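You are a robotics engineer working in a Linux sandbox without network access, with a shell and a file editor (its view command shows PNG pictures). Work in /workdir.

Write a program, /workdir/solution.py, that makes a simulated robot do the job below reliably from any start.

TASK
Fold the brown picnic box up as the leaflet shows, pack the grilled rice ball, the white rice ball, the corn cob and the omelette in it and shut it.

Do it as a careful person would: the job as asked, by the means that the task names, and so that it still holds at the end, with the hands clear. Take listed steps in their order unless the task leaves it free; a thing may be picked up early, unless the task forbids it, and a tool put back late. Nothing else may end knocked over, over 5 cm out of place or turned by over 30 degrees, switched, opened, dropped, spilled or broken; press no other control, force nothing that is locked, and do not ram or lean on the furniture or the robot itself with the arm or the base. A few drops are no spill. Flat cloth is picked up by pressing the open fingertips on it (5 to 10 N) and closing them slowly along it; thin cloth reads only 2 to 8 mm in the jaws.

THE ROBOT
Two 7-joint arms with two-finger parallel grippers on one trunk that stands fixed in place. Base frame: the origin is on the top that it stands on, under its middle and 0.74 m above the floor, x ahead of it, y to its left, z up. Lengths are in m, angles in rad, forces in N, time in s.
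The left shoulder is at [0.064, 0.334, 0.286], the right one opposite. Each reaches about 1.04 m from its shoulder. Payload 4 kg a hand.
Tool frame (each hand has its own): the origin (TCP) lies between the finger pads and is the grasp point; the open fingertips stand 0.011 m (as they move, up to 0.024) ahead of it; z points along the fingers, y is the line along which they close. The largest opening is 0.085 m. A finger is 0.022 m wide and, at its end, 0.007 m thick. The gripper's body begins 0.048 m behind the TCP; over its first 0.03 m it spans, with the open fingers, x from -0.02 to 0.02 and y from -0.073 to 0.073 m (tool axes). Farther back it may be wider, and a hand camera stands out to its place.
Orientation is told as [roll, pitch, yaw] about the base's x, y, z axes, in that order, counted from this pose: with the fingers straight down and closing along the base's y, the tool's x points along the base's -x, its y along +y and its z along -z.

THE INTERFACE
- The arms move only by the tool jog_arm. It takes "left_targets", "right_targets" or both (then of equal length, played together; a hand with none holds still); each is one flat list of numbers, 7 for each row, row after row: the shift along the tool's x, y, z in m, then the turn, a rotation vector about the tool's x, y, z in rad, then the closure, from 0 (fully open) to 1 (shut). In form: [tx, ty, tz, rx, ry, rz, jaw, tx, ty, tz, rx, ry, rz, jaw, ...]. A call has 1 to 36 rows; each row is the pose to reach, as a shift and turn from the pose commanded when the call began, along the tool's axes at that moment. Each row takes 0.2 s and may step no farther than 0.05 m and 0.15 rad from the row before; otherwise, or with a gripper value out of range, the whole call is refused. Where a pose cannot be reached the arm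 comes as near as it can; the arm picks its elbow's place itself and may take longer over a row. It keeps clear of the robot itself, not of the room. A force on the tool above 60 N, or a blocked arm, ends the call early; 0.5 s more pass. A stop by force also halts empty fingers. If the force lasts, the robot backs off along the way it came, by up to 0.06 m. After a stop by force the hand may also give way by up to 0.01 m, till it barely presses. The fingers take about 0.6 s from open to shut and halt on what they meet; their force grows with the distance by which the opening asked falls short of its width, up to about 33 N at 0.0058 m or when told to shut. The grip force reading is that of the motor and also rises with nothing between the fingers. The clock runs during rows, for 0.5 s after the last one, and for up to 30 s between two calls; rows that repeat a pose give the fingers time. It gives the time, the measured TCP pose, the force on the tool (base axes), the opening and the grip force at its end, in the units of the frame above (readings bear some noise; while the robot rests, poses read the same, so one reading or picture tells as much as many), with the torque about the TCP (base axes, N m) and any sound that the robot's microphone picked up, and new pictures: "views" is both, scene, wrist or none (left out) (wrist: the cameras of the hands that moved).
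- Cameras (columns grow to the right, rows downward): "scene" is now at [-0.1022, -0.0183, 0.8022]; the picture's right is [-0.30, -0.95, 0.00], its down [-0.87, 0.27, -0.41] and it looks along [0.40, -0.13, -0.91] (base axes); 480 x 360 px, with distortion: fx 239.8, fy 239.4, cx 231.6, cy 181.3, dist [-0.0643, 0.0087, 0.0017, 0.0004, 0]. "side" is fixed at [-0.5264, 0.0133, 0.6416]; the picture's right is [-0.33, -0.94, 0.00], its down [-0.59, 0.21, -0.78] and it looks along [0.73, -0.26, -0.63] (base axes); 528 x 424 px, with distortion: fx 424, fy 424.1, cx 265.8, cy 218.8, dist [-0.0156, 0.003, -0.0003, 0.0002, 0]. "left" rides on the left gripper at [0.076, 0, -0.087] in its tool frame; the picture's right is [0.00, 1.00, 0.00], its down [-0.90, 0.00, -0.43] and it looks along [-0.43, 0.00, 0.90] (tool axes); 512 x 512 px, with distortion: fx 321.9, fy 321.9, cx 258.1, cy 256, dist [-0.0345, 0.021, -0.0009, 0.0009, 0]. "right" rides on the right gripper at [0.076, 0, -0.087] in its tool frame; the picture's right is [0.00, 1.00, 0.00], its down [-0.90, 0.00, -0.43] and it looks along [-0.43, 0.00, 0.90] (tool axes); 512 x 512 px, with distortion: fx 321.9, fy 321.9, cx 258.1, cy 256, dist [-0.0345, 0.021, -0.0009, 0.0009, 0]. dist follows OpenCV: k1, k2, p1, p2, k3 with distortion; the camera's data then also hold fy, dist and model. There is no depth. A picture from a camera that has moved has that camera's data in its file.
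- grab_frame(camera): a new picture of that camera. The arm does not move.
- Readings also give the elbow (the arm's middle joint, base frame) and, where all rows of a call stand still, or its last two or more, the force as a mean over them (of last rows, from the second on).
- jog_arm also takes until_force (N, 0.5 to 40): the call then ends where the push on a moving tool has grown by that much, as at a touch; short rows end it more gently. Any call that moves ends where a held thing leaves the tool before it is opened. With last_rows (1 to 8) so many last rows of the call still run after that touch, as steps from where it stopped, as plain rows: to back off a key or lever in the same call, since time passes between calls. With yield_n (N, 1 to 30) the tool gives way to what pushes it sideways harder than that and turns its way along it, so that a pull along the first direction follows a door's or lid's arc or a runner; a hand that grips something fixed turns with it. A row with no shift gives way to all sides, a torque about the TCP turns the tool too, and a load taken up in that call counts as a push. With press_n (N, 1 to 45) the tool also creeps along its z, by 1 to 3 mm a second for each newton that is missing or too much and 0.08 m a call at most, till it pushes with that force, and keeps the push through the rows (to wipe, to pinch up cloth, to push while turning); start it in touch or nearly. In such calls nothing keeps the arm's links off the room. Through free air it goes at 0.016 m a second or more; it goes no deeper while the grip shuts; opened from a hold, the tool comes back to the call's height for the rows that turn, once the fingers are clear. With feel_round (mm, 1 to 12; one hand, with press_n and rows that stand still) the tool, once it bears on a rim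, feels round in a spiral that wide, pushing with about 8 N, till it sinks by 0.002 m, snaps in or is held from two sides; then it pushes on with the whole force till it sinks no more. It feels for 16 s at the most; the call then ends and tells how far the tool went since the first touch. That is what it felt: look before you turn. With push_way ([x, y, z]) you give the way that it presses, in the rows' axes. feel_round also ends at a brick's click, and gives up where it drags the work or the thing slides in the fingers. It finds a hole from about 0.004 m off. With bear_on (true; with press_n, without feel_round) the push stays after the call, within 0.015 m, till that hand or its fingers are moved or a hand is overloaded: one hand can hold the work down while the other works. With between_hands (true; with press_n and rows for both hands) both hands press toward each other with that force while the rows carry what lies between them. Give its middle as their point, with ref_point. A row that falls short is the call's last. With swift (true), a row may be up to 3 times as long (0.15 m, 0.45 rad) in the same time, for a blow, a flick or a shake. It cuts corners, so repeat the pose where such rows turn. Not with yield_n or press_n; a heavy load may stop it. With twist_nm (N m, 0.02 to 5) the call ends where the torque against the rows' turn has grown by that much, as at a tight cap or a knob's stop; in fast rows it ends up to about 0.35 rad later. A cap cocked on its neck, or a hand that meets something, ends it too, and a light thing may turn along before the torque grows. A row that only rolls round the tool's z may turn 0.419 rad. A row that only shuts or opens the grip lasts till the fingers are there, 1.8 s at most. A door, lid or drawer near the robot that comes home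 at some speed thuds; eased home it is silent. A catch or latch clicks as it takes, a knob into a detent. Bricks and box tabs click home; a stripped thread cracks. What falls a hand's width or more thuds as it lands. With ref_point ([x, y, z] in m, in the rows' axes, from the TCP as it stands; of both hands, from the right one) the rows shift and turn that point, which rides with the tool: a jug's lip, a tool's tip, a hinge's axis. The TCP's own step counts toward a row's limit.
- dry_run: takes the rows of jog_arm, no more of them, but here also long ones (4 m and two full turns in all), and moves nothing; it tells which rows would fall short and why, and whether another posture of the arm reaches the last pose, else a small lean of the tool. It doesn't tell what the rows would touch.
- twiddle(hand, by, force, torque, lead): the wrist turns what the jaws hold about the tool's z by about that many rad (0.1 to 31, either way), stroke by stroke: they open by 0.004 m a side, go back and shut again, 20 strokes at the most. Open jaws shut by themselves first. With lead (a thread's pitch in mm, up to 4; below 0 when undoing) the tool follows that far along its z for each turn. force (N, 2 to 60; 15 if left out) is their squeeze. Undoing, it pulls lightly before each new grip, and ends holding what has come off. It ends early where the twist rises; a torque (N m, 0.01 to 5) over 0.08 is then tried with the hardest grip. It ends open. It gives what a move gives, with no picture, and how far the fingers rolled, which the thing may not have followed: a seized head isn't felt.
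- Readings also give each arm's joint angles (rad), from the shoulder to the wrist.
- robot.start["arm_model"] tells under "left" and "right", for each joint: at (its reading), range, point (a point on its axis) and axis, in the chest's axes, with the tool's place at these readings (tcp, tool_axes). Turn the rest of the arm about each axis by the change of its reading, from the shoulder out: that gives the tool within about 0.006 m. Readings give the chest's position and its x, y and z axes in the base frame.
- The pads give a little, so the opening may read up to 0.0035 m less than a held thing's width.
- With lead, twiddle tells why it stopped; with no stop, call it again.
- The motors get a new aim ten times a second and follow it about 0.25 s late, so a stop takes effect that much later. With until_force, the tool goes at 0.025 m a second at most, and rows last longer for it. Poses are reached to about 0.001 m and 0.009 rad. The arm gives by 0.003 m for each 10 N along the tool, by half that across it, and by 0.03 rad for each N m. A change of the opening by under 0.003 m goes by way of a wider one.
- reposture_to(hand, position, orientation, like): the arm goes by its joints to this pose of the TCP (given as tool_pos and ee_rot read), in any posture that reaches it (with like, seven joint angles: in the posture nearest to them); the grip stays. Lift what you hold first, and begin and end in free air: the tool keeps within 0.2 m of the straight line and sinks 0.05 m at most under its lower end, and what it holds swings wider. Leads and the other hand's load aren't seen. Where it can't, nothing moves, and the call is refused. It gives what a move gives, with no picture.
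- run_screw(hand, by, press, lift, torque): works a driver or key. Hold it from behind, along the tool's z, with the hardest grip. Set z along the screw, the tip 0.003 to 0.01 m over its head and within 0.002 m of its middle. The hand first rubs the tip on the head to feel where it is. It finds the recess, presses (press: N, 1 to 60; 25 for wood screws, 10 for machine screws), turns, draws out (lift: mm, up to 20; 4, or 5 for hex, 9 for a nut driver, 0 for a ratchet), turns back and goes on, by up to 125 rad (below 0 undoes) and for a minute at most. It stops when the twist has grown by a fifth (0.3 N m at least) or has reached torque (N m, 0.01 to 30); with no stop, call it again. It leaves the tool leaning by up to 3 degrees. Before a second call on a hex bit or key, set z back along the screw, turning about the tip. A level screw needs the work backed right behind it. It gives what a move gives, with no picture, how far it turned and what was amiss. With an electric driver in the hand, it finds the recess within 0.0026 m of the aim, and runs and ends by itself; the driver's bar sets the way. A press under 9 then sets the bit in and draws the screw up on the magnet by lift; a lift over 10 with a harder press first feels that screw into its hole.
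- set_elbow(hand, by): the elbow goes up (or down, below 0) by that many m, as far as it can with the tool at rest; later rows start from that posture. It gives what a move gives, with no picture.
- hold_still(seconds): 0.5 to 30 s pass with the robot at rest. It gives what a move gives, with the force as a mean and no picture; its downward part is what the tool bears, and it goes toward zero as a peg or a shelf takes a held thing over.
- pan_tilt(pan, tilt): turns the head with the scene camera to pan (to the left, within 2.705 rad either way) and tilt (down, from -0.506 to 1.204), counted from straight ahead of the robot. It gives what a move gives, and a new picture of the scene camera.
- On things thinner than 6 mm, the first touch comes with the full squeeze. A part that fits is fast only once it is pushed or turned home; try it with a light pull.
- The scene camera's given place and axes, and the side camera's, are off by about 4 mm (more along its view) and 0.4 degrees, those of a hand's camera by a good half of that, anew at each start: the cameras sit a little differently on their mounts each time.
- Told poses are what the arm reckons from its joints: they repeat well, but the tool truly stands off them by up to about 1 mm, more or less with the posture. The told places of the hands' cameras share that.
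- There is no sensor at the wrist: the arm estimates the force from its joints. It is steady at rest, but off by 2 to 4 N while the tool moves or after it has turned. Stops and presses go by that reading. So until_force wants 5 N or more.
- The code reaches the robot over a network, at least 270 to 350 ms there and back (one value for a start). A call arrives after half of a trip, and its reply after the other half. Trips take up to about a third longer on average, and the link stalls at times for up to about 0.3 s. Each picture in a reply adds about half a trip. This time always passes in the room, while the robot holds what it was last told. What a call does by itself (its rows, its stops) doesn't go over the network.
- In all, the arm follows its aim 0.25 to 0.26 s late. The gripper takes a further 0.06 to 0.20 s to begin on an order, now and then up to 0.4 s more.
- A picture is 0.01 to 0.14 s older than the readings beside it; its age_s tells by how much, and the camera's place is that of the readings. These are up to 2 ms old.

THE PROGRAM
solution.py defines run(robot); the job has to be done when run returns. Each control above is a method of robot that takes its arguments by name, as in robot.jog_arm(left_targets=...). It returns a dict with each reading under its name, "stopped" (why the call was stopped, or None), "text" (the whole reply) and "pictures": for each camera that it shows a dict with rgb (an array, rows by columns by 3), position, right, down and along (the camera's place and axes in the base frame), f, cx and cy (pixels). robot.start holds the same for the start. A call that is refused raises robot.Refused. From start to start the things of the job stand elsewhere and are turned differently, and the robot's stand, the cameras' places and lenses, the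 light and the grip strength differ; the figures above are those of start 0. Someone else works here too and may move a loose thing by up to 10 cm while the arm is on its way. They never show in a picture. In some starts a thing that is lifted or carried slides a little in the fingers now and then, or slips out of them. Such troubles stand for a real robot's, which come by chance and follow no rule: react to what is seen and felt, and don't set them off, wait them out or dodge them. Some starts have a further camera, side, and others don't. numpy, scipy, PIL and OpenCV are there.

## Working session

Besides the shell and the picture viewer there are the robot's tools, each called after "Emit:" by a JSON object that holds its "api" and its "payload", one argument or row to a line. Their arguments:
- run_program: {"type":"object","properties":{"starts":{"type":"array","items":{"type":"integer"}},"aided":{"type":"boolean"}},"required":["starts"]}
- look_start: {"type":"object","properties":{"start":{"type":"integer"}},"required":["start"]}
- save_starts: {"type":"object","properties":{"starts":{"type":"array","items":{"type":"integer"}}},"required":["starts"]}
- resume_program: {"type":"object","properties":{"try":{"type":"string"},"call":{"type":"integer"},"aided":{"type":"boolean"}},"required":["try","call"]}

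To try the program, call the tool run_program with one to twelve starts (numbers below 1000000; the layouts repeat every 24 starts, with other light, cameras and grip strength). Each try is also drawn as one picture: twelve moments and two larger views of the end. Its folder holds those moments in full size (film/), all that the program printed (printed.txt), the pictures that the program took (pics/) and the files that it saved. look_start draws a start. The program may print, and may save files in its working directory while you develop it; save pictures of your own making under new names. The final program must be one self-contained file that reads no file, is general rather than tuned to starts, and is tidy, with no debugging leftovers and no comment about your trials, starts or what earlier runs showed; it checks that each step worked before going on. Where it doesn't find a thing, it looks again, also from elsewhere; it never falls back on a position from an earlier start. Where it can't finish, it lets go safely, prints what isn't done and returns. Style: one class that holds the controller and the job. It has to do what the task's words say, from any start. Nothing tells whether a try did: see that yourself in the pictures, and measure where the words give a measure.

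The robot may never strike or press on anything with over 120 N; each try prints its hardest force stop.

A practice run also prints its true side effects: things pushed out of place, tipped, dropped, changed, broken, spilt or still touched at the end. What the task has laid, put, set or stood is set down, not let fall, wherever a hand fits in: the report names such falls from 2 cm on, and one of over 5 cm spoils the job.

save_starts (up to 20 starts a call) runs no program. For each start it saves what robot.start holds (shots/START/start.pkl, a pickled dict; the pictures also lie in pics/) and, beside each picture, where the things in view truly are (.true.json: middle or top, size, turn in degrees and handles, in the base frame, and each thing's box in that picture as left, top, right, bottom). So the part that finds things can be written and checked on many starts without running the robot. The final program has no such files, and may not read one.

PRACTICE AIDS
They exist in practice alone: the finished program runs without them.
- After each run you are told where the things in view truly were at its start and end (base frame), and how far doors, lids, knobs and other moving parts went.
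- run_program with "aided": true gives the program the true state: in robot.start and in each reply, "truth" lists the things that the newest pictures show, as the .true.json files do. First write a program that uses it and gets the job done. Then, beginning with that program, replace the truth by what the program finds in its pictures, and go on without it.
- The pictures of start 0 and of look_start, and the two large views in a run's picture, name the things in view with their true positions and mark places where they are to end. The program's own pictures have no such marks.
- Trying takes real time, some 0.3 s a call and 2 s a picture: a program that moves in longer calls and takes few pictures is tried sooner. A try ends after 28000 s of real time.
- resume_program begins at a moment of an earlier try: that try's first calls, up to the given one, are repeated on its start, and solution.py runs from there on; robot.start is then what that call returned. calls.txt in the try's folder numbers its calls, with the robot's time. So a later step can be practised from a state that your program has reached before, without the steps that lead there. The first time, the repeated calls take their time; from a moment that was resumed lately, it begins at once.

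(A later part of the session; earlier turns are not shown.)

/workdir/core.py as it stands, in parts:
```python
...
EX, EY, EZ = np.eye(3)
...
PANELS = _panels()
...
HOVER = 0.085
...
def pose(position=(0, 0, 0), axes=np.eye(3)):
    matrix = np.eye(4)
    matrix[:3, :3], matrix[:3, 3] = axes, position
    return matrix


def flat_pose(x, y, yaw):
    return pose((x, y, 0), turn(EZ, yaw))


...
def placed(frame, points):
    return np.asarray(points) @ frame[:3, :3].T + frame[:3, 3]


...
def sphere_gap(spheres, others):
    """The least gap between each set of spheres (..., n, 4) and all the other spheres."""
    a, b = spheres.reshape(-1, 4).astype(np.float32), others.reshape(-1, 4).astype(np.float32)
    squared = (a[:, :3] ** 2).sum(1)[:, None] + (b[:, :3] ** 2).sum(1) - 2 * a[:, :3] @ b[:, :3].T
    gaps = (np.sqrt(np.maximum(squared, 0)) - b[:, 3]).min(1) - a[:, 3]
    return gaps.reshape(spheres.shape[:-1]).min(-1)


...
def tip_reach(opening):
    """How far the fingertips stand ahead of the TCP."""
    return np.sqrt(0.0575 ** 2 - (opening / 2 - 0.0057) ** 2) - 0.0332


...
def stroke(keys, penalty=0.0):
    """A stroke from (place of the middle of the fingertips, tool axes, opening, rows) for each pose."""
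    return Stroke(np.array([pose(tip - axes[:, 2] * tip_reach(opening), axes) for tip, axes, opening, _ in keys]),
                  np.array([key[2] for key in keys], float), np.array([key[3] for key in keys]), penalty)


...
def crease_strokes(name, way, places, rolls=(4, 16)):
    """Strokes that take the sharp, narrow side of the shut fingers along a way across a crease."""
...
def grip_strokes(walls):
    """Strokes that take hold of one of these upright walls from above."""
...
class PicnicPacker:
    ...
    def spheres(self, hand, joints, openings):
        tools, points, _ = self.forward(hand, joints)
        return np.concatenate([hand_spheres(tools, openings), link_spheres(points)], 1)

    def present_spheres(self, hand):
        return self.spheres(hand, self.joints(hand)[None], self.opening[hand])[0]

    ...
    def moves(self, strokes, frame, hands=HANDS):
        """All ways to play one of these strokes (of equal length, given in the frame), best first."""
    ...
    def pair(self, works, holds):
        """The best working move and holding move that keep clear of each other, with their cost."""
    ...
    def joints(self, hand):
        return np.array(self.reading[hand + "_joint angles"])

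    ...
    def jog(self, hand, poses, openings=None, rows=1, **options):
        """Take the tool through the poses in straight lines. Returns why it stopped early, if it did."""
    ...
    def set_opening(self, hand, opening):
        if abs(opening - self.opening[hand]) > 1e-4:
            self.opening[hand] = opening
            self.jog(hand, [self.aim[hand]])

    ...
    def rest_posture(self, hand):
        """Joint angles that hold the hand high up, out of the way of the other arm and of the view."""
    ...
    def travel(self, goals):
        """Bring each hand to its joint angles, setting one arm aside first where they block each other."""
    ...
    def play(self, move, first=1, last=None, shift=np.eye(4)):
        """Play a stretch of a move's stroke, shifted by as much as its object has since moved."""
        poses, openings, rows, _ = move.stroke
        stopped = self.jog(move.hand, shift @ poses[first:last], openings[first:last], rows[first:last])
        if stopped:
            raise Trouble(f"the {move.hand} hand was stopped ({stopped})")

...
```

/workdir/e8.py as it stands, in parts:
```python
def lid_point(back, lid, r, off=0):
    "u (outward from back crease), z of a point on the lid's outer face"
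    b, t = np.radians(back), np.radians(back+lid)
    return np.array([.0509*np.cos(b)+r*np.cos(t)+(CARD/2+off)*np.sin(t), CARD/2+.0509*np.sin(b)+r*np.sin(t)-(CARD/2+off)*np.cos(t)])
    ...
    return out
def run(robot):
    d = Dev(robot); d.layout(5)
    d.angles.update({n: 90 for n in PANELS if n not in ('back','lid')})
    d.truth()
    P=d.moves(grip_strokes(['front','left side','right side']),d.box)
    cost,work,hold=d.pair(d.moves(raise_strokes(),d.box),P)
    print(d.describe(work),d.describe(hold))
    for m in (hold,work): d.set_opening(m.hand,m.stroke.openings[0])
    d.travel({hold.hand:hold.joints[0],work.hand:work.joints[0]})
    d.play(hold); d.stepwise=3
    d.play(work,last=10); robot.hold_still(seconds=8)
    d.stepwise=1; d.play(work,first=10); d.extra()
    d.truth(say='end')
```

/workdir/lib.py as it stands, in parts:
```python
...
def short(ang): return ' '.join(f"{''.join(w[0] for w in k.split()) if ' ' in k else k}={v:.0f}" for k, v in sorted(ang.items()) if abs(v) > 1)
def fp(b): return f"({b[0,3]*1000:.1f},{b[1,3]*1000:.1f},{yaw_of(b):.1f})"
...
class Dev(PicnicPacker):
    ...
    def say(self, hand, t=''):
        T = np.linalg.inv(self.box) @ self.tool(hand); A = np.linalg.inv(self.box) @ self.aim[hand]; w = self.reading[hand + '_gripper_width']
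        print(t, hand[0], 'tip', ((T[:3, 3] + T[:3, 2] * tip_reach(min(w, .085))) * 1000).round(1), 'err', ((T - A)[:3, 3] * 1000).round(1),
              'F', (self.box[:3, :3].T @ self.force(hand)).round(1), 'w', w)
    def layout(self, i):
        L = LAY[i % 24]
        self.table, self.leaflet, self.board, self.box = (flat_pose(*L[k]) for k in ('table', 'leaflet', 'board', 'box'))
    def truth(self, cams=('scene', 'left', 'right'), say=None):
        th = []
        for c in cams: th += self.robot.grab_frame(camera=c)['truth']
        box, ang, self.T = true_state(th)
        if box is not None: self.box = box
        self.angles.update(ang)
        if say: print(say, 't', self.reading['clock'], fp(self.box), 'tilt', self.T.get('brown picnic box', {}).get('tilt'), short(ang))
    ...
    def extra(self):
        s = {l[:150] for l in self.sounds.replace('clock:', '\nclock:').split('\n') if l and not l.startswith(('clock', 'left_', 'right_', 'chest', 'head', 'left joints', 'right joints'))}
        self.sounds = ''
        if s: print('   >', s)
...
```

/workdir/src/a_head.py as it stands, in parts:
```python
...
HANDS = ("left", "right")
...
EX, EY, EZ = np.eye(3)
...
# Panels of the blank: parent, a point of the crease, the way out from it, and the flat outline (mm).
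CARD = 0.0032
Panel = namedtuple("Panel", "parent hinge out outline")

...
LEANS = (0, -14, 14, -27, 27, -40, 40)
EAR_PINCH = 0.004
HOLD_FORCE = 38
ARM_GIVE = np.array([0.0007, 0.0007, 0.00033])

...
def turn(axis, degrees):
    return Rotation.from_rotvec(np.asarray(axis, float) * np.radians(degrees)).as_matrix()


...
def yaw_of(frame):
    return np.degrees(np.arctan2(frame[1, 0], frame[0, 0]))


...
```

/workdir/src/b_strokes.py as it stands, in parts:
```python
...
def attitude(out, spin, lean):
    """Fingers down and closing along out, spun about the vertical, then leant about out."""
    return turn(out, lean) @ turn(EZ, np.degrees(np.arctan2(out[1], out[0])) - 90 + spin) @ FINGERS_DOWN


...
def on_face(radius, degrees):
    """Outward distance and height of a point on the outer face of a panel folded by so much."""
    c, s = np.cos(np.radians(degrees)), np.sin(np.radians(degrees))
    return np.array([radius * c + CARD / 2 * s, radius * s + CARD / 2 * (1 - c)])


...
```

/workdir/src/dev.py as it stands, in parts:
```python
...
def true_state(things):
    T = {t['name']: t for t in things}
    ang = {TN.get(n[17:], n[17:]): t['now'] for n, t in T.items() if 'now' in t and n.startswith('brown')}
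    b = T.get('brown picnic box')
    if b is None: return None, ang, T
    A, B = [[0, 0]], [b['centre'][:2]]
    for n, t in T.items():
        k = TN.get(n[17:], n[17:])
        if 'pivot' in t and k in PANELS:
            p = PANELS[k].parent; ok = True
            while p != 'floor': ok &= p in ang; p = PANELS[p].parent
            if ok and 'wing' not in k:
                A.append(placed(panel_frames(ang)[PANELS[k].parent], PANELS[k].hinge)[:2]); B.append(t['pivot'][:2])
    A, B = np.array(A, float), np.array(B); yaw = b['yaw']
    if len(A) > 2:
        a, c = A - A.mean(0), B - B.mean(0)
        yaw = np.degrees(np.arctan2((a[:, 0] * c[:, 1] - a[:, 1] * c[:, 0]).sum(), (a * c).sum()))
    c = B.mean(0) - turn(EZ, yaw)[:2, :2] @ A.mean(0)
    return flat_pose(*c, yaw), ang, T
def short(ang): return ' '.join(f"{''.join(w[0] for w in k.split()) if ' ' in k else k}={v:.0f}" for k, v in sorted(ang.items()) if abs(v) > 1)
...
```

Emit:
{"api": "resume_program", "payload": {
  "try": "035_start5",
  "call": 281,
  "aided": true
}}

```text
start 5: the program ran to its end; ended at 620 s after 59 calls; force stops 0; side effects: picnic front is still touched; picnic inner is still touched; picture: runs/036_start5/film.png
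truly, at the start (base frame, m): brown picnic box middle [0.32, -0.366, 0.002], turned 67.0 degrees; grilled rice ball middle [0.591, -0.538, 0.025], turned 5.0 degrees; brown picnic box inside top [0.318, -0.365, 0.003], turned 67.0 degrees; white rice ball middle [0.662, -0.392, 0.025], turned -33.0 degrees; corn cob middle [0.626, -0.469, 0.026], turned -25.0 degrees; omelette middle [0.693, -0.322, 0.023], turned -19.0 degrees; leaflet middle [0.484, -0.069, 0.133], turned -47.0 degrees; brown picnic box inner wall middle [0.476, -0.431, 0.002], turned to -0.0 degrees (shut 90.0, open 0.0); brown picnic box wall top middle [0.45, -0.42, 0.002], turned to -0.0 degrees (shut 90.0, open 0.0); brown picnic box left front ear middle [0.38, -0.513, 0.002], turned to -0.0 degrees (shut 90.0, open 0.0); brown picnic box front wall middle [0.423, -0.409, 0.002], turned to -0.0 degrees (shut 90.0, open 0.0); pale serving board middle [0.642, -0.433, 0.006], turned -25.0 degrees; brown picnic box left side middle [0.276, -0.469, 0.002], turned to 0.0 degrees (shut 90.0, open 0.0); brown picnic box right front ear middle [0.467, -0.306, 0.002], turned to -0.0 degrees (shut 90.0, open 0.0); brown picnic box right side middle [0.363, -0.262, 0.002], turned to 0.0 degrees (shut 90.0, open 0.0); brown picnic box left back ear middle [0.173, -0.426, 0.002], turned to 0.0 degrees (shut 90.0, open 0.0)
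truly, at the end (base frame, m): brown picnic box middle [0.336, -0.32, 0.002], turned 59.0 degrees; grilled rice ball middle [0.591, -0.538, 0.025], turned 5.0 degrees; brown picnic box inside top [0.334, -0.32, 0.004], turned 59.0 degrees; white rice ball middle [0.662, -0.392, 0.025], turned -33.0 degrees; corn cob middle [0.626, -0.469, 0.026], turned -25.0 degrees; omelette middle [0.693, -0.322, 0.023], turned -19.0 degrees; brown picnic box left front ear middle [0.378, -0.412, 0.027], turned to 89.6 degrees (shut 90.0, open 0.0); brown picnic box wall top middle [0.407, -0.363, 0.054], turned to 90.0 degrees (shut 90.0, open 0.0); brown picnic box inner wall middle [0.404, -0.362, 0.028], turned to 90.6 degrees (shut 90.0, open 0.0); brown picnic box front wall middle [0.41, -0.365, 0.028], turned to 89.5 degrees (shut 90.0, open 0.0); brown picnic box left side middle [0.291, -0.394, 0.028], turned to 91.3 degrees (shut 90.0, open 0.0); brown picnic box lid flap middle [0.107, -0.184, 0.141], turned to 51.8 degrees (shut 90.0, open 0.0); brown picnic box right side middle [0.38, -0.246, 0.028], turned to 90.1 degrees (shut 90.0, open 0.0); brown picnic box left back ear middle [0.235, -0.327, 0.027], turned to 89.9 degrees (shut 90.0, open 0.0); brown picnic box right lid wing middle [0.213, -0.157, 0.093], turned to 102.8 degrees (shut 90.0, open 0.0); brown picnic box lid middle [0.166, -0.219, 0.075], turned to -0.4 degrees (shut 90.0, open 0.0)
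truly, parts that move: brown picnic box inner wall turns from 90 (shut) to 0 (open) degrees: -0 at the start, -0 to 90.6 on the way, 90.6 at the end; brown picnic box wall top turns from 90 (shut) to 0 (open) degrees: -0 at the start, -0 to 90.4 on the way, 90 at the end; brown picnic box left front ear turns from 90 (shut) to 0 (open) degrees: -0 at the start, -0 to 90 on the way, 89.6 at the end; brown picnic box front wall turns from 90 (shut) to 0 (open) degrees: -0 at the start, -0 to 90.5 on the way, 89.5 at the end; brown picnic box left side turns from 90 (shut) to 0 (open) degrees: 0 at the start, 0 to 91.3 on the way, 91.3 at the end; brown picnic box right front ear turns from 90 (shut) to 0 (open) degrees: -0 at the start, -0 to 89.9 on the way, 89.9 at the end; brown picnic box right side turns from 90 (shut) to 0 (open) degrees: 0 at the start, 0 to 90.1 on the way, 90.1 at the end; brown picnic box left back ear turns from 90 (shut) to 0 (open) degrees: 0 at the start, 0 to 90 on the way, 89.9 at the end
l at [0.032 0.292] z[-0.24  0.22 -0.95] x[-1.  -0.1  0.2] r at [-0.045 -0.087] z[ 0.  0. -1.] x[-1. -0.  0.]
3 [ 27. 294.  65.] F [ 2. -8. -2.] w 2.7 (333.8,-319.2,59.0) lw=103 lid=4 rw=103
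4 [ 27. 280. 111.] F [ 1. -6. -2.] w 2.7 (334.5,-319.5,59.0) flap=78 lid=9
5 [ 28. 256. 153.] F [ 1. -3. -2.] w 2.7 (335.0,-320.3,59.2) flap=64 lid=11
6 [ 27. 225. 185.] F [ 2. -3. -2.] w 2.7 (335.2,-320.4,59.1) flap=52
7 [ 28. 184. 212.] F [ 2. -3. -1.] w 2.7 (335.6,-320.6,59.1) flap=39
8 [ 27. 142. 229.] F [ 3. -3. -1.] w 2.7 (335.7,-320.6,59.1) flap=27
9 [ 27.  94. 236.] F [ 3. -3.  0.] w 2.7 (335.9,-320.8,59.1) flap=14
10 [ 27. 160. 224.] F [ 2. -3. -1.] w 2.7 (336.0,-320.3,58.9) flap=33 lid=4
11 [ 25. 218. 191.] F [ 2. -4. -2.] w 2.7 (335.9,-319.7,58.8) flap=52 lid=2
12 [ 27. 218. 190.] F [ 2. -4.  0.] w 85.3 (335.6,-320.4,59.1) 
13 [ 27. 219. 251.] F [ 2. -3. -1.] w 85.3 (335.6,-320.4,59.0) 
end t 616.2 (335.6,-320.4,59.0) tilt 0 flap=52 front=90 inner=91 lbe=90 lfe=90 ls=91 ridge=90 rs=90 rw=103
```

```bash
cd /workdir
tail -1 runs/035_start5/calls.txt; tail -1 runs/036_start5/calls.txt
python3 - <<'E'
s=open('e8.py').read()
b=s.index("def run(")
s=s[:b]+'''def lid_way():
    way=[(.225,HOVER,1),(.225,.016,3),(.207,.016,3)]
    way+=[(*(lid_point(b,l,.163)-[.002,drop]),4) for b,l,drop in ((15,14,.024),(35,14,.024),(55,14,.024),(75,14,.024),(90,16,.022))]
    way+=[(*lid_point(91,l,.142),4) for l in (30,45,60,70,78,84,90)]
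    return way
def run(robot):
    d = Dev(robot); d.layout(5)
    d.angles.update({n: 90 for n in PANELS if n not in ('back','lid')})
    robot.pan_tilt(pan=-.7,tilt=1.1)
    d.truth()
    d.jog('left',[pose(EZ*.1)@d.aim['left']])
    works=crease_strokes('back',lid_way(),(0,),(4,))
    P=d.moves(grip_strokes(['front']),d.box@pose((0,.0034,0)))
    cost,work,hold=d.pair([m._replace(spheres=m.spheres[:8]) for m in d.moves(works,d.box)],P)
    for m in (hold,work): d.set_opening(m.hand,m.stroke.openings[0])
    d.travel({work.hand:work.joints[0],hold.hand:hold.joints[0]})
    d.play(hold); d.stepwise=3
    d.play(work,last=8)
    d.set_opening(hold.hand,.04); d.jog(hold.hand,[hold.stroke.poses[0]])
    d.travel({hold.hand:d.rest_posture(hold.hand)})
    d.stepwise=1; d.play(work,first=8); d.extra()
    h=work.hand
    for k in range(3):
        d.jog(h,[pose(-EZ*.003)@d.aim[h]],rows=2); d.truth(('scene',),say='press'); d.say(h); d.extra()
    robot.hold_still(seconds=8)
    for k in range(3):
        d.jog(h,[pose(EZ*.025)@d.aim[h]],rows=3); d.truth(('scene',),say='up')
'''
open('e9.py','w').write(s)
E
./mk e9.py
```

```text
361 648.7 s grab_frame
340 619.3 s grab_frame
```

Emit:
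{"api": "resume_program", "payload": {
  "try": "035_start5",
  "call": 361,
  "aided": true
}}

```text
start 5: the program ran to its end; ended at 740 s after 79 calls; force stops 0; side effects: none; picture: runs/037_start5/film.png
truly, at the start (base frame, m): brown picnic box middle [0.32, -0.366, 0.002], turned 67.0 degrees; grilled rice ball middle [0.591, -0.538, 0.025], turned 5.0 degrees; brown picnic box inside top [0.318, -0.365, 0.003], turned 67.0 degrees; white rice ball middle [0.662, -0.392, 0.025], turned -33.0 degrees; corn cob middle [0.626, -0.469, 0.026], turned -25.0 degrees; omelette middle [0.693, -0.322, 0.023], turned -19.0 degrees; leaflet middle [0.484, -0.069, 0.133], turned -47.0 degrees; brown picnic box inner wall middle [0.476, -0.431, 0.002], turned to -0.0 degrees (shut 90.0, open 0.0); brown picnic box wall top middle [0.45, -0.42, 0.002], turned to -0.0 degrees (shut 90.0, open 0.0); brown picnic box left front ear middle [0.38, -0.513, 0.002], turned to -0.0 degrees (shut 90.0, open 0.0); brown picnic box front wall middle [0.423, -0.409, 0.002], turned to -0.0 degrees (shut 90.0, open 0.0); pale serving board middle [0.642, -0.433, 0.006], turned -25.0 degrees; brown picnic box left side middle [0.276, -0.469, 0.002], turned to 0.0 degrees (shut 90.0, open 0.0); brown picnic box right front ear middle [0.467, -0.306, 0.002], turned to -0.0 degrees (shut 90.0, open 0.0); brown picnic box right side middle [0.363, -0.262, 0.002], turned to 0.0 degrees (shut 90.0, open 0.0); brown picnic box left back ear middle [0.173, -0.426, 0.002], turned to 0.0 degrees (shut 90.0, open 0.0)
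truly, at the end (base frame, m): brown picnic box middle [0.333, -0.319, 0.002], turned 59.0 degrees; grilled rice ball middle [0.591, -0.538, 0.025], turned 5.0 degrees; brown picnic box inside top [0.331, -0.318, 0.003], turned 59.0 degrees; white rice ball middle [0.662, -0.392, 0.025], turned -33.0 degrees; corn cob middle [0.626, -0.469, 0.026], turned -25.0 degrees; omelette middle [0.693, -0.322, 0.023], turned -19.0 degrees; brown picnic box wall top middle [0.404, -0.362, 0.053], turned to 88.9 degrees (shut 90.0, open 0.0); brown picnic box inner wall middle [0.401, -0.36, 0.028], turned to 90.3 degrees (shut 90.0, open 0.0); brown picnic box front wall middle [0.407, -0.363, 0.027], turned to 89.5 degrees (shut 90.0, open 0.0); brown picnic box right side middle [0.377, -0.245, 0.028], turned to 90.1 degrees (shut 90.0, open 0.0); brown picnic box left side middle [0.288, -0.392, 0.028], turned to 91.3 degrees (shut 90.0, open 0.0); brown picnic box right back ear middle [0.291, -0.226, 0.028], turned to 89.6 degrees (shut 90.0, open 0.0); brown picnic box left back ear middle [0.232, -0.325, 0.027], turned to 89.9 degrees (shut 90.0, open 0.0); brown picnic box back wall middle [0.236, -0.261, 0.002], turned to -1.0 degrees (shut 90.0, open 0.0); brown picnic box right lid wing middle [0.192, -0.144, 0.048], turned to 102.7 degrees (shut 90.0, open 0.0); leaflet middle [0.484, -0.069, 0.133], turned -47.0 degrees
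truly, parts that move: brown picnic box inner wall turns from 90 (shut) to 0 (open) degrees: -0 at the start, -0 to 91 on the way, 90.3 at the end; brown picnic box wall top turns from 90 (shut) to 0 (open) degrees: -0 at the start, -0 to 90.3 on the way, 88.9 at the end; brown picnic box left front ear turns from 90 (shut) to 0 (open) degrees: -0 at the start, -0 to 89.9 on the way, 89.6 at the end; brown picnic box front wall turns from 90 (shut) to 0 (open) degrees: -0 at the start, -0 to 90.4 on the way, 89.5 at the end; brown picnic box left side turns from 90 (shut) to 0 (open) degrees: 0 at the start, 0 to 91.3 on the way, 91.3 at the end; brown picnic box right front ear turns from 90 (shut) to 0 (open) degrees: -0 at the start, -0 to 89.6 on the way, 89.6 at the end; brown picnic box right side turns from 90 (shut) to 0 (open) degrees: 0 at the start, 0 to 90.1 on the way, 90.1 at the end; brown picnic box left back ear turns from 90 (shut) to 0 (open) degrees: 0 at the start, 0 to 90 on the way, 89.9 at the end
3 [ -0. 288.  72.] F [ 2. -6. -0.] w 0.0 (332.5,-318.5,59.1) flap=103 lw=103 lid=31 rw=103
4 [  0. 245. 132.] F [ 5. -5. -0.] w 0.0 (332.6,-318.8,59.1) lid=46
5 [  0. 185. 173.] F [ 2. -3. -0.] w 0.0 (332.7,-318.8,59.1) lid=62
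6 [  0. 113. 192.] F [ 2. -7. -1.] w 0.0 (332.5,-318.6,59.0) 
7 [ -1.  52. 190.] F [ 4. -6. -1.] w 0.0 (332.5,-318.6,59.0) 
8 [ -0.  24. 177.] F [ 2. -6. -1.] w 0.0 (332.7,-318.7,59.1) lid=20
9 [ -0.  -4. 155.] F [ 4. -6. -1.] w 0.0 (332.7,-318.8,59.1) 
10 [ -0. -27. 125.] F [ 3. -6. -1.] w 0.0 (332.7,-318.7,59.1) 
11 [ -1. -37. 102.] F [ 3. -6. -1.] w 0.0 (332.7,-318.7,59.1) 
12 [ -0. -42.  83.] F [ 5. -5.  0.] w 0.0 (332.7,-318.8,59.1) 
13 [ -0. -45.  69.] F [ 2. -6.  0.] w 0.0 (332.7,-318.8,59.1) 
14 [ -0. -45.  54.] F [ 4. -6. -0.] w 0.0 (332.7,-318.8,59.1) 
press t 721.4 (332.7,-318.8,59.1) tilt 0 front=90 inner=90 lbe=90 ls=91 lid=20 ridge=89 rbe=90 rs=90 rw=103
 l tip [ -0.3 -45.1  50.8] err [-0.2  0.5 -0.4] F [ 4.7 -5.7  0.4] w 0.0
press t 723.2 (332.7,-318.8,59.1) tilt 0 front=90 inner=90 lbe=90 ls=91 lid=20 ridge=89 rbe=90 rs=90 rw=103
 l tip [ -0.5 -45.4  47.8] err [-0.4  0.2 -0.4] F [ 3.9 -4.7  0.5] w 0.0
press t 724.9 (332.7,-318.8,59.1) tilt 0 front=90 inner=90 lbe=90 ls=91 lid=20 ridge=89 rbe=90 rs=90 rw=103
 l tip [ -0.2 -45.4  45.1] err [-0.2  0.2 -0.1] F [ 4.2 -5.9  0.4] w 0.0
up t 735.7 (332.7,-318.8,59.1) tilt 0 front=90 inner=90 lbe=90 ls=91 lid=20 ridge=89 rbe=90 rs=90 rw=103
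up t 737.7 (332.7,-318.8,59.1) tilt 0 front=90 inner=90 lbe=90 ls=91 lid=20 ridge=89 rbe=90 rs=90 rw=103
up t 739.8 (332.7,-318.8,59.1) tilt 0 front=90 inner=90 lbe=90 ls=91 ridge=89 rbe=90 rs=90 rw=103
```

```bash
cd /workdir; python3 - <<'E'
s=open('e8.py').read()
b=s.index("def run(")
s=s[:b]+'''def lid_way():
    way=[(.2,.19,1),(.2,.095,3),(.18,.095,3)]
    way+=[(*(lid_point(b,l,.163)-[.002,drop]),4) for b,l,drop in ((45,5,.024),(60,10,.024),(75,14,.024),(88,18,.022))]
    way+=[(*lid_point(91,l,.142),4) for l in (30,42,52,62,70)]
    return way
def run(robot):
    d = Dev(robot); d.layout(5)
    d.angles.update({n: 90 for n in PANELS if n not in ('back','lid')}); d.angles['back']=34
    robot.pan_tilt(pan=-.7,tilt=1.1)
    d.truth()
    works=crease_strokes('back',lid_way(),(0,),(4,))
    other=d.present_spheres('right')
    work=next(m for m in d.moves(works,d.box,('left',)) if sphere_gap(m.spheres[:7],other).min()>.015)
    d.set_opening('left',0)
    d.travel({work.hand:work.joints[0]})
    d.stepwise=3
    d.play(work,last=7)
    d.opening['right']=0; d.set_opening('right',.04); d.jog('right',[pose(EZ*.06)@d.aim['right']])
    d.travel({'right':d.rest_posture('right')})
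    d.stepwise=1; d.play(work,first=7); d.extra(); d.truth(say='end')
'''
open('e9.py','w').write(s)
s=open('src/dev.py').read()
s=s.replace("    return flat_pose(*c, yaw), ang, T","""    if 'back' not in ang and 'lid' in ang:
        p = placed(np.linalg.inv(flat_pose(*c, yaw)), T['brown picnic box lid']['pivot']); ang['back'] = np.degrees(np.arctan2(p[2] - .0016, p[1] - .0866))
    return flat_pose(*c, yaw), ang, T""")
open('src/dev.py','w').write(s)
E
./mk e9.py
```

```text
(no output)
```

Emit:
{"api": "resume_program", "payload": {
  "try": "036_start5",
  "call": 340,
  "aided": true
}}

```text
start 5: the program ran to its end; ended at 672 s after 51 calls; force stops 0; side effects: picnic flap is still touched; picnic lid is still touched; picture: runs/038_start5/film.png
truly, at the start (base frame, m): brown picnic box middle [0.32, -0.366, 0.002], turned 67.0 degrees; grilled rice ball middle [0.591, -0.538, 0.025], turned 5.0 degrees; brown picnic box inside top [0.318, -0.365, 0.003], turned 67.0 degrees; white rice ball middle [0.662, -0.392, 0.025], turned -33.0 degrees; corn cob middle [0.626, -0.469, 0.026], turned -25.0 degrees; omelette middle [0.693, -0.322, 0.023], turned -19.0 degrees; leaflet middle [0.484, -0.069, 0.133], turned -47.0 degrees; brown picnic box inner wall middle [0.476, -0.431, 0.002], turned to -0.0 degrees (shut 90.0, open 0.0); brown picnic box wall top middle [0.45, -0.42, 0.002], turned to -0.0 degrees (shut 90.0, open 0.0); brown picnic box left front ear middle [0.38, -0.513, 0.002], turned to -0.0 degrees (shut 90.0, open 0.0); brown picnic box front wall middle [0.423, -0.409, 0.002], turned to -0.0 degrees (shut 90.0, open 0.0); pale serving board middle [0.642, -0.433, 0.006], turned -25.0 degrees; brown picnic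 box left side middle [0.276, -0.469, 0.002], turned to 0.0 degrees (shut 90.0, open 0.0); brown picnic box right front ear middle [0.467, -0.306, 0.002], turned to -0.0 degrees (shut 90.0, open 0.0); brown picnic box right side middle [0.363, -0.262, 0.002], turned to 0.0 degrees (shut 90.0, open 0.0); brown picnic box left back ear middle [0.173, -0.426, 0.002], turned to 0.0 degrees (shut 90.0, open 0.0)
truly, at the end (base frame, m): brown picnic box middle [0.483, -0.42, 0.002], turned 57.0 degrees; grilled rice ball middle [0.591, -0.538, 0.025], turned 5.0 degrees; brown picnic box inside top [0.481, -0.419, 0.003], turned 57.0 degrees; white rice ball middle [0.662, -0.392, 0.025], turned -33.0 degrees; corn cob middle [0.626, -0.469, 0.026], turned -25.0 degrees; omelette middle [0.693, -0.322, 0.023], turned -19.0 degrees; brown picnic box lid middle [0.381, -0.354, 0.112], turned to 60.1 degrees (shut 90.0, open 0.0); brown picnic box right lid wing middle [0.44, -0.299, 0.114], turned to 102.7 degrees (shut 90.0, open 0.0); brown picnic box lid flap middle [0.404, -0.368, 0.187], turned to 101.5 degrees (shut 90.0, open 0.0); brown picnic box left lid wing middle [0.355, -0.429, 0.114], turned to 103.0 degrees (shut 90.0, open 0.0); brown picnic box back wall middle [0.393, -0.361, 0.016], turned to 34.8 degrees (shut 90.0, open 0.0); brown picnic box left back ear middle [0.382, -0.423, 0.026], turned to 89.9 degrees (shut 90.0, open 0.0); brown picnic box right side middle [0.53, -0.348, 0.027], turned to 90.0 degrees (shut 90.0, open 0.0); brown picnic box left side middle [0.436, -0.492, 0.027], turned to 91.3 degrees (shut 90.0, open 0.0); brown picnic box wall top middle [0.553, -0.466, 0.053], turned to 89.1 degrees (shut 90.0, open 0.0); brown picnic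 box inner wall middle [0.549, -0.464, 0.028], turned to 90.1 degrees (shut 90.0, open 0.0)
truly, parts that move: brown picnic box inner wall turns from 90 (shut) to 0 (open) degrees: -0 at the start, -0 to 90.6 on the way, 90.1 at the end; brown picnic box wall top turns from 90 (shut) to 0 (open) degrees: -0 at the start, -0 to 90.4 on the way, 89.1 at the end; brown picnic box left front ear turns from 90 (shut) to 0 (open) degrees: -0 at the start, -0 to 89.9 on the way, 89.6 at the end; brown picnic box front wall turns from 90 (shut) to 0 (open) degrees: -0 at the start, -0 to 90.5 on the way, 89.5 at the end; brown picnic box left side turns from 90 (shut) to 0 (open) degrees: 0 at the start, 0 to 91.3 on the way, 91.3 at the end; brown picnic box right front ear turns from 90 (shut) to 0 (open) degrees: -0 at the start, -0 to 90 on the way, 89.6 at the end; brown picnic box right side turns from 90 (shut) to 0 (open) degrees: 0 at the start, 0 to 90.1 on the way, 90 at the end; brown picnic box left back ear turns from 90 (shut) to 0 (open) degrees: 0 at the start, 0 to 90 on the way, 89.9 at the end
3 [  0. 239. 141.] F [-0.  3.  3.] w 0.0 (336.4,-320.9,58.9) back=49 flap=66 lw=103 lid=2
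4 [ -0. 178. 177.] F [ 2.  0. -0.] w 0.0 (335.8,-320.3,58.9) back=65 flap=60 lid=5
5 [  0. 113. 192.] F [ 2.  2. -1.] w 0.0 (335.6,-320.4,59.1) back=82 lid=7
6 [ -0.  55. 190.] F [ 0.  2. -1.] w 0.0 (336.0,-320.3,58.9) back=92 lid=17
7 [ -2. 202. 177.] F [ 1.  1. -2.] w 0.0 (482.4,-418.5,55.9) back=57 lid=6
8 [  0. 178. 160.] F [ 1. -0.  1.] w 0.0 (482.7,-418.9,56.4) back=64 lid=7
9 [  3. 162. 141.] F [ 2.  0. -2.] w 0.0 (482.8,-419.8,56.7) back=68 flap=75 lid=10
10 [  4. 148. 125.] F [2. 2. 6.] w 0.0 (482.7,-420.2,56.7) back=71 flap=102 lid=12
11 [  5. 140. 106.] F [1. 1. 3.] w 0.0 (482.6,-420.2,56.8) back=36 lid=59
end t 668.9 (482.7,-420.3,56.8) tilt 0 back=35 flap=102 inner=90 lbe=90 ls=91 lw=103 lid=60 ridge=89 rs=90 rw=103
```

```bash
cd /workdir
tail -1 runs/038_start5/calls.txt
python3 - <<'E'
s=open('e8.py').read()
b=s.index("def run(")
s=s[:b]+'''
def run(robot):
    d = Dev(robot); d.layout(5); h='left'
    d.angles.update({n: 90 for n in PANELS if n not in ('back','lid')})
    d.truth(); robot.hold_still(seconds=5)
    ax=d.aim[h][:3,:3]
    def go(u,z,t=''):
        d.jog(h,[pose(placed(d.box,np.array([0,.0866+u+.011,z]))-ax[:,2]*tip_reach(0),ax)],rows=4)
        d.truth(('scene','left')); d.say(h, f"{t} {fp(d.box)} "+short({k:d.angles[k] for k in ('back','lid','flap','left wing','right wing')})); d.extra()
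    go(.05,.13); go(.08,.16); go(.11,.17)
    for b,l in ((55,35),(65,42),(75,50),(83,58),(88,66),(90,74),(90,80),(90,85),(90,90),(90,92)):
        go(*lid_point(b,l,.135),(b,l))
    robot.hold_still(seconds=8)
    for b,l in ((90,88),(90,83),(90,75)):
        go(*lid_point(b,l,.135),(b,l))
'''
open('e9.py','w').write(s)
E
./mk e9.py
```

```text
391 671.9 s grab_frame
```

Emit:
{"api": "resume_program", "payload": {
  "try": "038_start5",
  "call": 391,
  "aided": true
}}

```text
start 5: the program ran to its end; ended at 726 s after 53 calls; force stops 0; side effects: picnic lid is still touched; picture: runs/039_start5/film.png
truly, at the start (base frame, m): brown picnic box middle [0.32, -0.366, 0.002], turned 67.0 degrees; grilled rice ball middle [0.591, -0.538, 0.025], turned 5.0 degrees; brown picnic box inside top [0.318, -0.365, 0.003], turned 67.0 degrees; white rice ball middle [0.662, -0.392, 0.025], turned -33.0 degrees; corn cob middle [0.626, -0.469, 0.026], turned -25.0 degrees; omelette middle [0.693, -0.322, 0.023], turned -19.0 degrees; leaflet middle [0.484, -0.069, 0.133], turned -47.0 degrees; brown picnic box inner wall middle [0.476, -0.431, 0.002], turned to -0.0 degrees (shut 90.0, open 0.0); brown picnic box wall top middle [0.45, -0.42, 0.002], turned to -0.0 degrees (shut 90.0, open 0.0); brown picnic box left front ear middle [0.38, -0.513, 0.002], turned to -0.0 degrees (shut 90.0, open 0.0); brown picnic box front wall middle [0.423, -0.409, 0.002], turned to -0.0 degrees (shut 90.0, open 0.0); pale serving board middle [0.642, -0.433, 0.006], turned -25.0 degrees; brown picnic box left side middle [0.276, -0.469, 0.002], turned to 0.0 degrees (shut 90.0, open 0.0); brown picnic box right front ear middle [0.467, -0.306, 0.002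], turned to -0.0 degrees (shut 90.0, open 0.0); brown picnic box right side middle [0.363, -0.262, 0.002], turned to 0.0 degrees (shut 90.0, open 0.0); brown picnic box left back ear middle [0.173, -0.426, 0.002], turned to 0.0 degrees (shut 90.0, open 0.0)
truly, at the end (base frame, m): brown picnic box middle [0.483, -0.421, 0.002], turned 57.0 degrees; grilled rice ball middle [0.592, -0.538, 0.025], turned 5.0 degrees; brown picnic box inside top [0.482, -0.421, 0.003], turned 57.0 degrees; white rice ball middle [0.662, -0.392, 0.025], turned -33.0 degrees; corn cob middle [0.626, -0.469, 0.026], turned -25.0 degrees; omelette middle [0.693, -0.322, 0.023], turned -19.0 degrees; brown picnic box lid middle [0.415, -0.378, 0.126], turned to 41.7 degrees (shut 90.0, open 0.0); brown picnic box lid flap middle [0.453, -0.403, 0.207], turned to 59.9 degrees (shut 90.0, open 0.0); brown picnic box right lid wing middle [0.473, -0.323, 0.123], turned to 102.7 degrees (shut 90.0, open 0.0); brown picnic box left lid wing middle [0.389, -0.453, 0.123], turned to 103.0 degrees (shut 90.0, open 0.0); brown picnic box back wall middle [0.401, -0.369, 0.025], turned to 66.6 degrees (shut 90.0, open 0.0); brown picnic box right back ear middle [0.444, -0.328, 0.027], turned to 89.7 degrees (shut 90.0, open 0.0); brown picnic box left back ear middle [0.382, -0.425, 0.026], turned to 89.8 degrees (shut 90.0, open 0.0); brown picnic box right side middle [0.53, -0.349, 0.027], turned to 90.0 degrees (shut 90.0, open 0.0); brown picnic box left side middle [0.437, -0.494, 0.027], turned to 91.2 degrees (shut 90.0, open 0.0); brown picnic box wall top middle [0.553, -0.466, 0.053], turned to 89.0 degrees (shut 90.0, open 0.0)
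truly, parts that move: brown picnic box inner wall turns from 90 (shut) to 0 (open) degrees: -0 at the start, -0 to 90.6 on the way, 90.1 at the end; brown picnic box wall top turns from 90 (shut) to 0 (open) degrees: -0 at the start, -0 to 90 on the way, 89 at the end; brown picnic box left front ear turns from 90 (shut) to 0 (open) degrees: -0 at the start, -0 to 89.9 on the way, 89.6 at the end; brown picnic box front wall turns from 90 (shut) to 0 (open) degrees: -0 at the start, -0 to 90.4 on the way, 89.5 at the end; brown picnic box left side turns from 90 (shut) to 0 (open) degrees: 0 at the start, 0 to 91.3 on the way, 91.2 at the end; brown picnic box right front ear turns from 90 (shut) to 0 (open) degrees: -0 at the start, -0 to -0 on the way, -0 at the end; brown picnic box right side turns from 90 (shut) to 0 (open) degrees: 0 at the start, 0 to 90.1 on the way, 90 at the end; brown picnic box left back ear turns from 90 (shut) to 0 (open) degrees: 0 at the start, 0 to 89.9 on the way, 89.8 at the end
 tip [  2.1 104.5 170.9] err [0. 0. 0.] F [1.1 0.3 0.9] w 0.0
   > {'left hand out of reach, approached as far as the arm can: row 1 (row 1: joint 4 at its end (1 is at the shoulder); short by 0.021 m and 0.0 rad)'}
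(90, 74) (482.9,-420.4,57.0) back=61 flap=60 lw=103 lid=39 rw=103 l tip [  2.5 101.7 168.6] err [0. 0. 0.] F [ 0.4  1.6 -0.9] w 0.0
   > {'left hand out of reach, approached as far as the arm can: row 1 (row 1: joint 4 at its end (1 is at the shoulder); short by 0.019 m and 0.0 rad)'}
(90, 80) (482.9,-420.3,57.0) back=62 flap=60 lw=103 lid=40 rw=103 l tip [  2.4  99.8 166.1] err [0. 0. 0.] F [0.8 1.7 0.6] w 0.0
   > {'left hand out of reach, approached as far as the arm can: row 1 (row 1: joint 4 at its end (1 is at the shoulder); short by 0.02 m and 0.0 rad)'}
(90, 85) (482.8,-420.3,57.0) back=63 flap=60 lw=103 lid=40 rw=103 l tip [  3.   97.4 163.9] err [0. 0. 0.] F [ 1.1  2.3 -0.3] w 0.0
   > {'left hand out of reach, approached as far as the arm can: row 1 (row 1: joint 4 at its end (1 is at the shoulder); short by 0.021 m and 0.0 rad)'}
(90, 90) (482.7,-420.6,57.0) back=63 flap=60 lw=103 lid=40 rw=103 l tip [  3.9  94.3 159.9] err [0. 0. 0.] F [ 0.6  0.6 -0.2] w 0.0
   > {'left hand out of reach, approached as far as the arm can: row 1 (row 1: joint 4 at its end (1 is at the shoulder); short by 0.021 m and 0.0 rad)'}
(90, 92) (483.0,-420.8,57.1) back=64 flap=60 lw=103 lid=41 rw=103 l tip [  3.8  92.9 156.9] err [0. 0. 0.] F [ 0.1  1.6 -0.7] w 0.0
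   > {'left hand out of reach, approached as far as the arm can: row 1 (row 1: joint 4 at its end (1 is at the shoulder); short by 0.021 m and 0.0 rad)'}
(90, 88) (482.9,-420.9,57.1) back=65 flap=60 lw=103 lid=41 rw=103 l tip [  3.7  90.5 153.7] err [0. 0. 0.] F [ 0.6  2.  -0.4] w 0.0
   > {'left hand out of reach, approached as far as the arm can: row 1 (row 1: joint 4 at its end (1 is at the shoulder); short by 0.02 m and 0.0 rad)'}
(90, 83) (482.9,-421.0,57.2) back=66 flap=60 lw=103 lid=41 rw=103 l tip [  5.1  88.3 151.7] err [0. 0. 0.] F [1.3 1.2 1. ] w 0.0
   > {'left hand out of reach, approached as far as the arm can: row 1 (row 1: joint 4 at its end (1 is at the shoulder); short by 0.019 m and 0.017 rad)'}
(90, 75) (483.0,-421.4,57.4) back=67 flap=60 lw=103 lid=42 rw=103 l tip [  6.1  86.6 149.6] err [0. 0. 0.] F [ 2.5  2.  -0.8] w 0.0
   > {'left hand out of reach, approached as far as the arm can: row 1 (row 1: joint 4 at its end (1 is at the shoulder); short by 0.021 m and 0.017 rad)'}
```

```bash
cd /workdir
cat >> src/b_strokes.py <<'E'
def on_lid(back, lid, radius=LID):
    """Outward distance from the back crease and height of a point on the lid's outer face."""
    return WALL * np.array([np.cos(np.radians(back)), np.sin(np.radians(back))]) + on_face(radius, back + lid)


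def raise_strokes():
    """Strokes that take the upright flap, draw the back wall up by it and crease the lid."""
    taut = [(*on_lid(back, 0, LID + .003), 0) for back in (12, 25, 38, 52, 66, 81, 96)]
    way = ([(WALL + LID, .06, .05), (WALL + LID, 0, .05), (WALL + LID, 0, 0)] + taut
           + [(*on_lid(68, 28), 0), (*on_lid(46, 44), 0), (*on_lid(46, 25), 0), (*on_lid(46, 25), .07),
              (*(on_lid(46, 25) + [-.01, .06]), .07)])
    strokes = []
    for place, spin, lean, roll in itertools.product((0, -.03, .03), (0, 180), LEANS, (0, 13)):
        axes = turn(EX, roll) @ attitude(EY, spin, lean)
        origin = PANELS["back"].hinge + EX * place + turn(EX, roll) @ EZ * .031 + axes[:, 2] * .014
        strokes.append(stroke([(origin + EY * u + EZ * z, axes, opening, 3) for u, z, opening in way],
                              (lean / 45) ** 2 + (13 - roll) / 100))
    return strokes


def shut_way():
    """The way of a fingertip that lowers the lid, slips over on to the flap, tucks that in and presses home."""
    way = [(.14, .24, 1), (.14, .165, 3)]
    way += [(*on_lid(back, lid, .14), 4) for back, lid in ((48, 24), (62, 26), (76, 29), (89, 33), (92, 46), (92, 58), (91, 70))]
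    way += [(-.156, .108, 3), (-.178, .107, 3), (-.193, .090, 3), (-.180, .082, 4), (-.173, .078, 3), (-.178, .057, 3)]
    return way + [(-.196, .059, 2), (-.196, .115, 3), (-.15, .115, 3), (-.15, .075, 3), (-.15, .050, 5), (-.15, .115, 4)]


def backstop_strokes():
    """Strokes that stand the shut fingers behind the back wall."""
    return crease_strokes("back", [(.02, .125, 1), (.02, .04, 3), (.003, .04, 3)], (0,), (-4, -18, -32))


def food_strokes(width, level, ways, lean):
    """Strokes that take hold of a food of this width, which lies at this level, closing along one of the ways."""
    return [stroke([(EZ * (level + z), attitude(turn(EZ, way)[:, 1], 0, lean), opening, rows) for z, opening, rows in (
        (.1, width + .024, 1), (.008, width + .024, 4), (.008, width - FOOD_SQUEEZE, 4), (.1, width - FOOD_SQUEEZE, 5))],
        (lean / 40) ** 2) for way in ways]


E
python3 - <<'E'
p='src/a_head.py'; s=open(p).read()
s=s.replace("CARD = 0.0032\n","CARD, WALL, LID = 0.0032, 0.0509, 0.163\n").replace("HOLD_FORCE = 38","HOLD_FORCE = 38\nFOOD_SQUEEZE = 0.004")
open(p,'w').write(s)
E
cat > e9.py <<'E'


def run(robot):
    d = Dev(robot); d.layout(5)
    d.angles.update({n: 90 for n in PANELS if n not in ('back','lid')})
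    robot.pan_tilt(pan=-.7,tilt=1.0)
    d.truth()
    P=d.moves(grip_strokes(['front']),d.box@pose((0,.0034,0)))
    cost,work,hold=d.pair(d.moves(raise_strokes(),d.box),P)
    for m in (hold,work): d.set_opening(m.hand,m.stroke.openings[0])
    d.travel({hold.hand:hold.joints[0],work.hand:work.joints[0]})
    d.play(hold)
    d.play(work,last=10); robot.hold_still(seconds=5); d.truth(('scene',),say='peak')
    d.play(work,10,12); robot.hold_still(seconds=5); d.truth(('scene',),say='peak2')
    d.play(work,12); d.truth(('scene',),say='rest')
    d.set_opening(hold.hand,.04); d.jog(hold.hand,[hold.stroke.poses[0]])
    d.travel({h:d.rest_posture(h) for h in HANDS})
    for name,w,ways,spot,pw in (('grilled rice ball',.05,range(0,360,60),(-.035,.033),0),('white rice ball',.05,range(0,360,60),(.035,.033),0),('corn cob',.047,range(0,360,30),(-.033,-.027),90),('omelette',.034,(0,180),(.037,-.027),90)):
        d.truth(); t=d.T[name]; F=flat_pose(*t['centre'][:2],t['yaw'])
        ways=[a for a in ways if len(ways)==2 or abs((F[:3,:3]@turn(EZ,a)[:,1])@d.board[:3,1])<.52]
        best=None
        for lean in (0,14,-14,27,-27):
            A=d.moves(food_strokes(w,.012,ways,lean),F,('right',)); B=d.moves(food_strokes(w,CARD,(pw,pw+180),lean),d.box@pose((*spot,0)),('right',))
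            if A and B: break
        a,b=A[0],B[0]; h='right'
        d.set_opening(h,a.stroke.openings[0]); d.travel({h:a.joints[0]}); f0=robot.hold_still(seconds=1)['right_ft_force']; d.play(a)
        print(name,lean,d.reading['right_gripper_width'],d.reading['right_grip_force'],f0,robot.hold_still(seconds=1)['right_ft_force'])
        d.travel({h:b.joints[0]}); d.jog(h,[b.stroke.poses[2]],rows=6); d.say(h); d.set_opening(h,w+.008); d.jog(h,[b.stroke.poses[3]],rows=4)
        d.travel({h:d.rest_posture(h)}); d.extra()
    d.truth(say='packed')
    for n,t in d.T.items():
        if n in ('grilled rice ball','white rice ball','corn cob','omelette'): print(n,placed(np.linalg.inv(d.box),t['centre']),t['yaw']-yaw_of(d.box))
E
./mk e9.py
```

```text
(no output)
```

Emit:
{"api": "resume_program", "payload": {
  "try": "035_start5",
  "call": 281,
  "aided": true
}}

```text
start 5: the program crashed; ended at 624 s after 30 calls; force stops 0; side effects: none; picture: runs/040_start5/film.png
truly, at the start (base frame, m): brown picnic box middle [0.32, -0.366, 0.002], turned 67.0 degrees; grilled rice ball middle [0.591, -0.538, 0.025], turned 5.0 degrees; brown picnic box inside top [0.318, -0.365, 0.003], turned 67.0 degrees; white rice ball middle [0.662, -0.392, 0.025], turned -33.0 degrees; corn cob middle [0.626, -0.469, 0.026], turned -25.0 degrees; omelette middle [0.693, -0.322, 0.023], turned -19.0 degrees; leaflet middle [0.484, -0.069, 0.133], turned -47.0 degrees; brown picnic box inner wall middle [0.476, -0.431, 0.002], turned to -0.0 degrees (shut 90.0, open 0.0); brown picnic box wall top middle [0.45, -0.42, 0.002], turned to -0.0 degrees (shut 90.0, open 0.0); brown picnic box left front ear middle [0.38, -0.513, 0.002], turned to -0.0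 degrees (shut 90.0, open 0.0); brown picnic box front wall middle [0.423, -0.409, 0.002], turned to -0.0 degrees (shut 90.0, open 0.0); pale serving board middle [0.642, -0.433, 0.006], turned -25.0 degrees; brown picnic box left side middle [0.276, -0.469, 0.002], turned to 0.0 degrees (shut 90.0, open 0.0); brown picnic box right front ear middle [0.467, -0.306, 0.002], turned to -0.0 degrees (shut 90.0, open 0.0); brown picnic box right side middle [0.363, -0.262, 0.002], turned to 0.0 degrees (shut 90.0, open 0.0); brown picnic box left back ear middle [0.173, -0.426, 0.002], turned to 0.0 degrees (shut 90.0, open 0.0)
truly, at the end (base frame, m): brown picnic box middle [0.333, -0.319, 0.002], turned 59.0 degrees; grilled rice ball middle [0.591, -0.538, 0.025], turned 5.0 degrees; brown picnic box inside top [0.332, -0.318, 0.003], turned 59.0 degrees; white rice ball middle [0.662, -0.392, 0.025], turned -33.0 degrees; corn cob middle [0.626, -0.469, 0.026], turned -25.0 degrees; omelette middle [0.693, -0.322, 0.023], turned -19.0 degrees; tissue box lid middle [0.208, 0.648, 0.438], turned 140.0 degrees; wooden tissue box middle [0.208, 0.648, 0.409], turned 140.0 degrees; tissue pack middle [0.208, 0.648, 0.401], turned 140.0 degrees
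truly, parts that move: brown picnic box inner wall turns from 90 (shut) to 0 (open) degrees: -0 at the start, -0 to 90.3 on the way, 89.7 at the end; brown picnic box wall top turns from 90 (shut) to 0 (open) degrees: -0 at the start, -0 to 90.3 on the way, 89.5 at the end; brown picnic box left front ear turns from 90 (shut) to 0 (open) degrees: -0 at the start, -0 to -0 on the way, -0 at the end; brown picnic box front wall turns from 90 (shut) to 0 (open) degrees: -0 at the start, -0 to 90.4 on the way, 89.5 at the end; brown picnic box left side turns from 90 (shut) to 0 (open) degrees: 0 at the start, 0 to 91.3 on the way, 91.3 at the end; brown picnic box right front ear turns from 90 (shut) to 0 (open) degrees: -0 at the start, -0 to 90 on the way, 89.6 at the end; brown picnic box right side turns from 90 (shut) to 0 (open) degrees: 0 at the start, 0 to 90.1 on the way, 90.1 at the end; brown picnic box left back ear turns from 90 (shut) to 0 (open) degrees: 0 at the start, 0 to 90 on the way, 90 at the end
peak t 590.1 (332.7,-318.7,58.9) tilt 2 back=90 flap=6 front=90 inner=90 ls=91 lw=103 lid=7 ridge=90 rfe=90 rs=90 rw=103
peak2 t 598.5 (333.1,-319.0,58.9) tilt 0 back=72 flap=21 front=90 inner=90 ls=91 lw=103 lid=11 ridge=90 rfe=90 rs=90 rw=103
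rest t 607.5 (332.7,-318.6,59.0) tilt 0 flap=39 front=90 inner=90 lbe=90 ls=91 ridge=90 rbe=90 rfe=90 rs=90 rw=103
Traceback (most recent call last):
  File "solution.py", line 892, in run
    a,b=A[0],B[0]; h='right'
        ~^^^
IndexError: list index out of range
```

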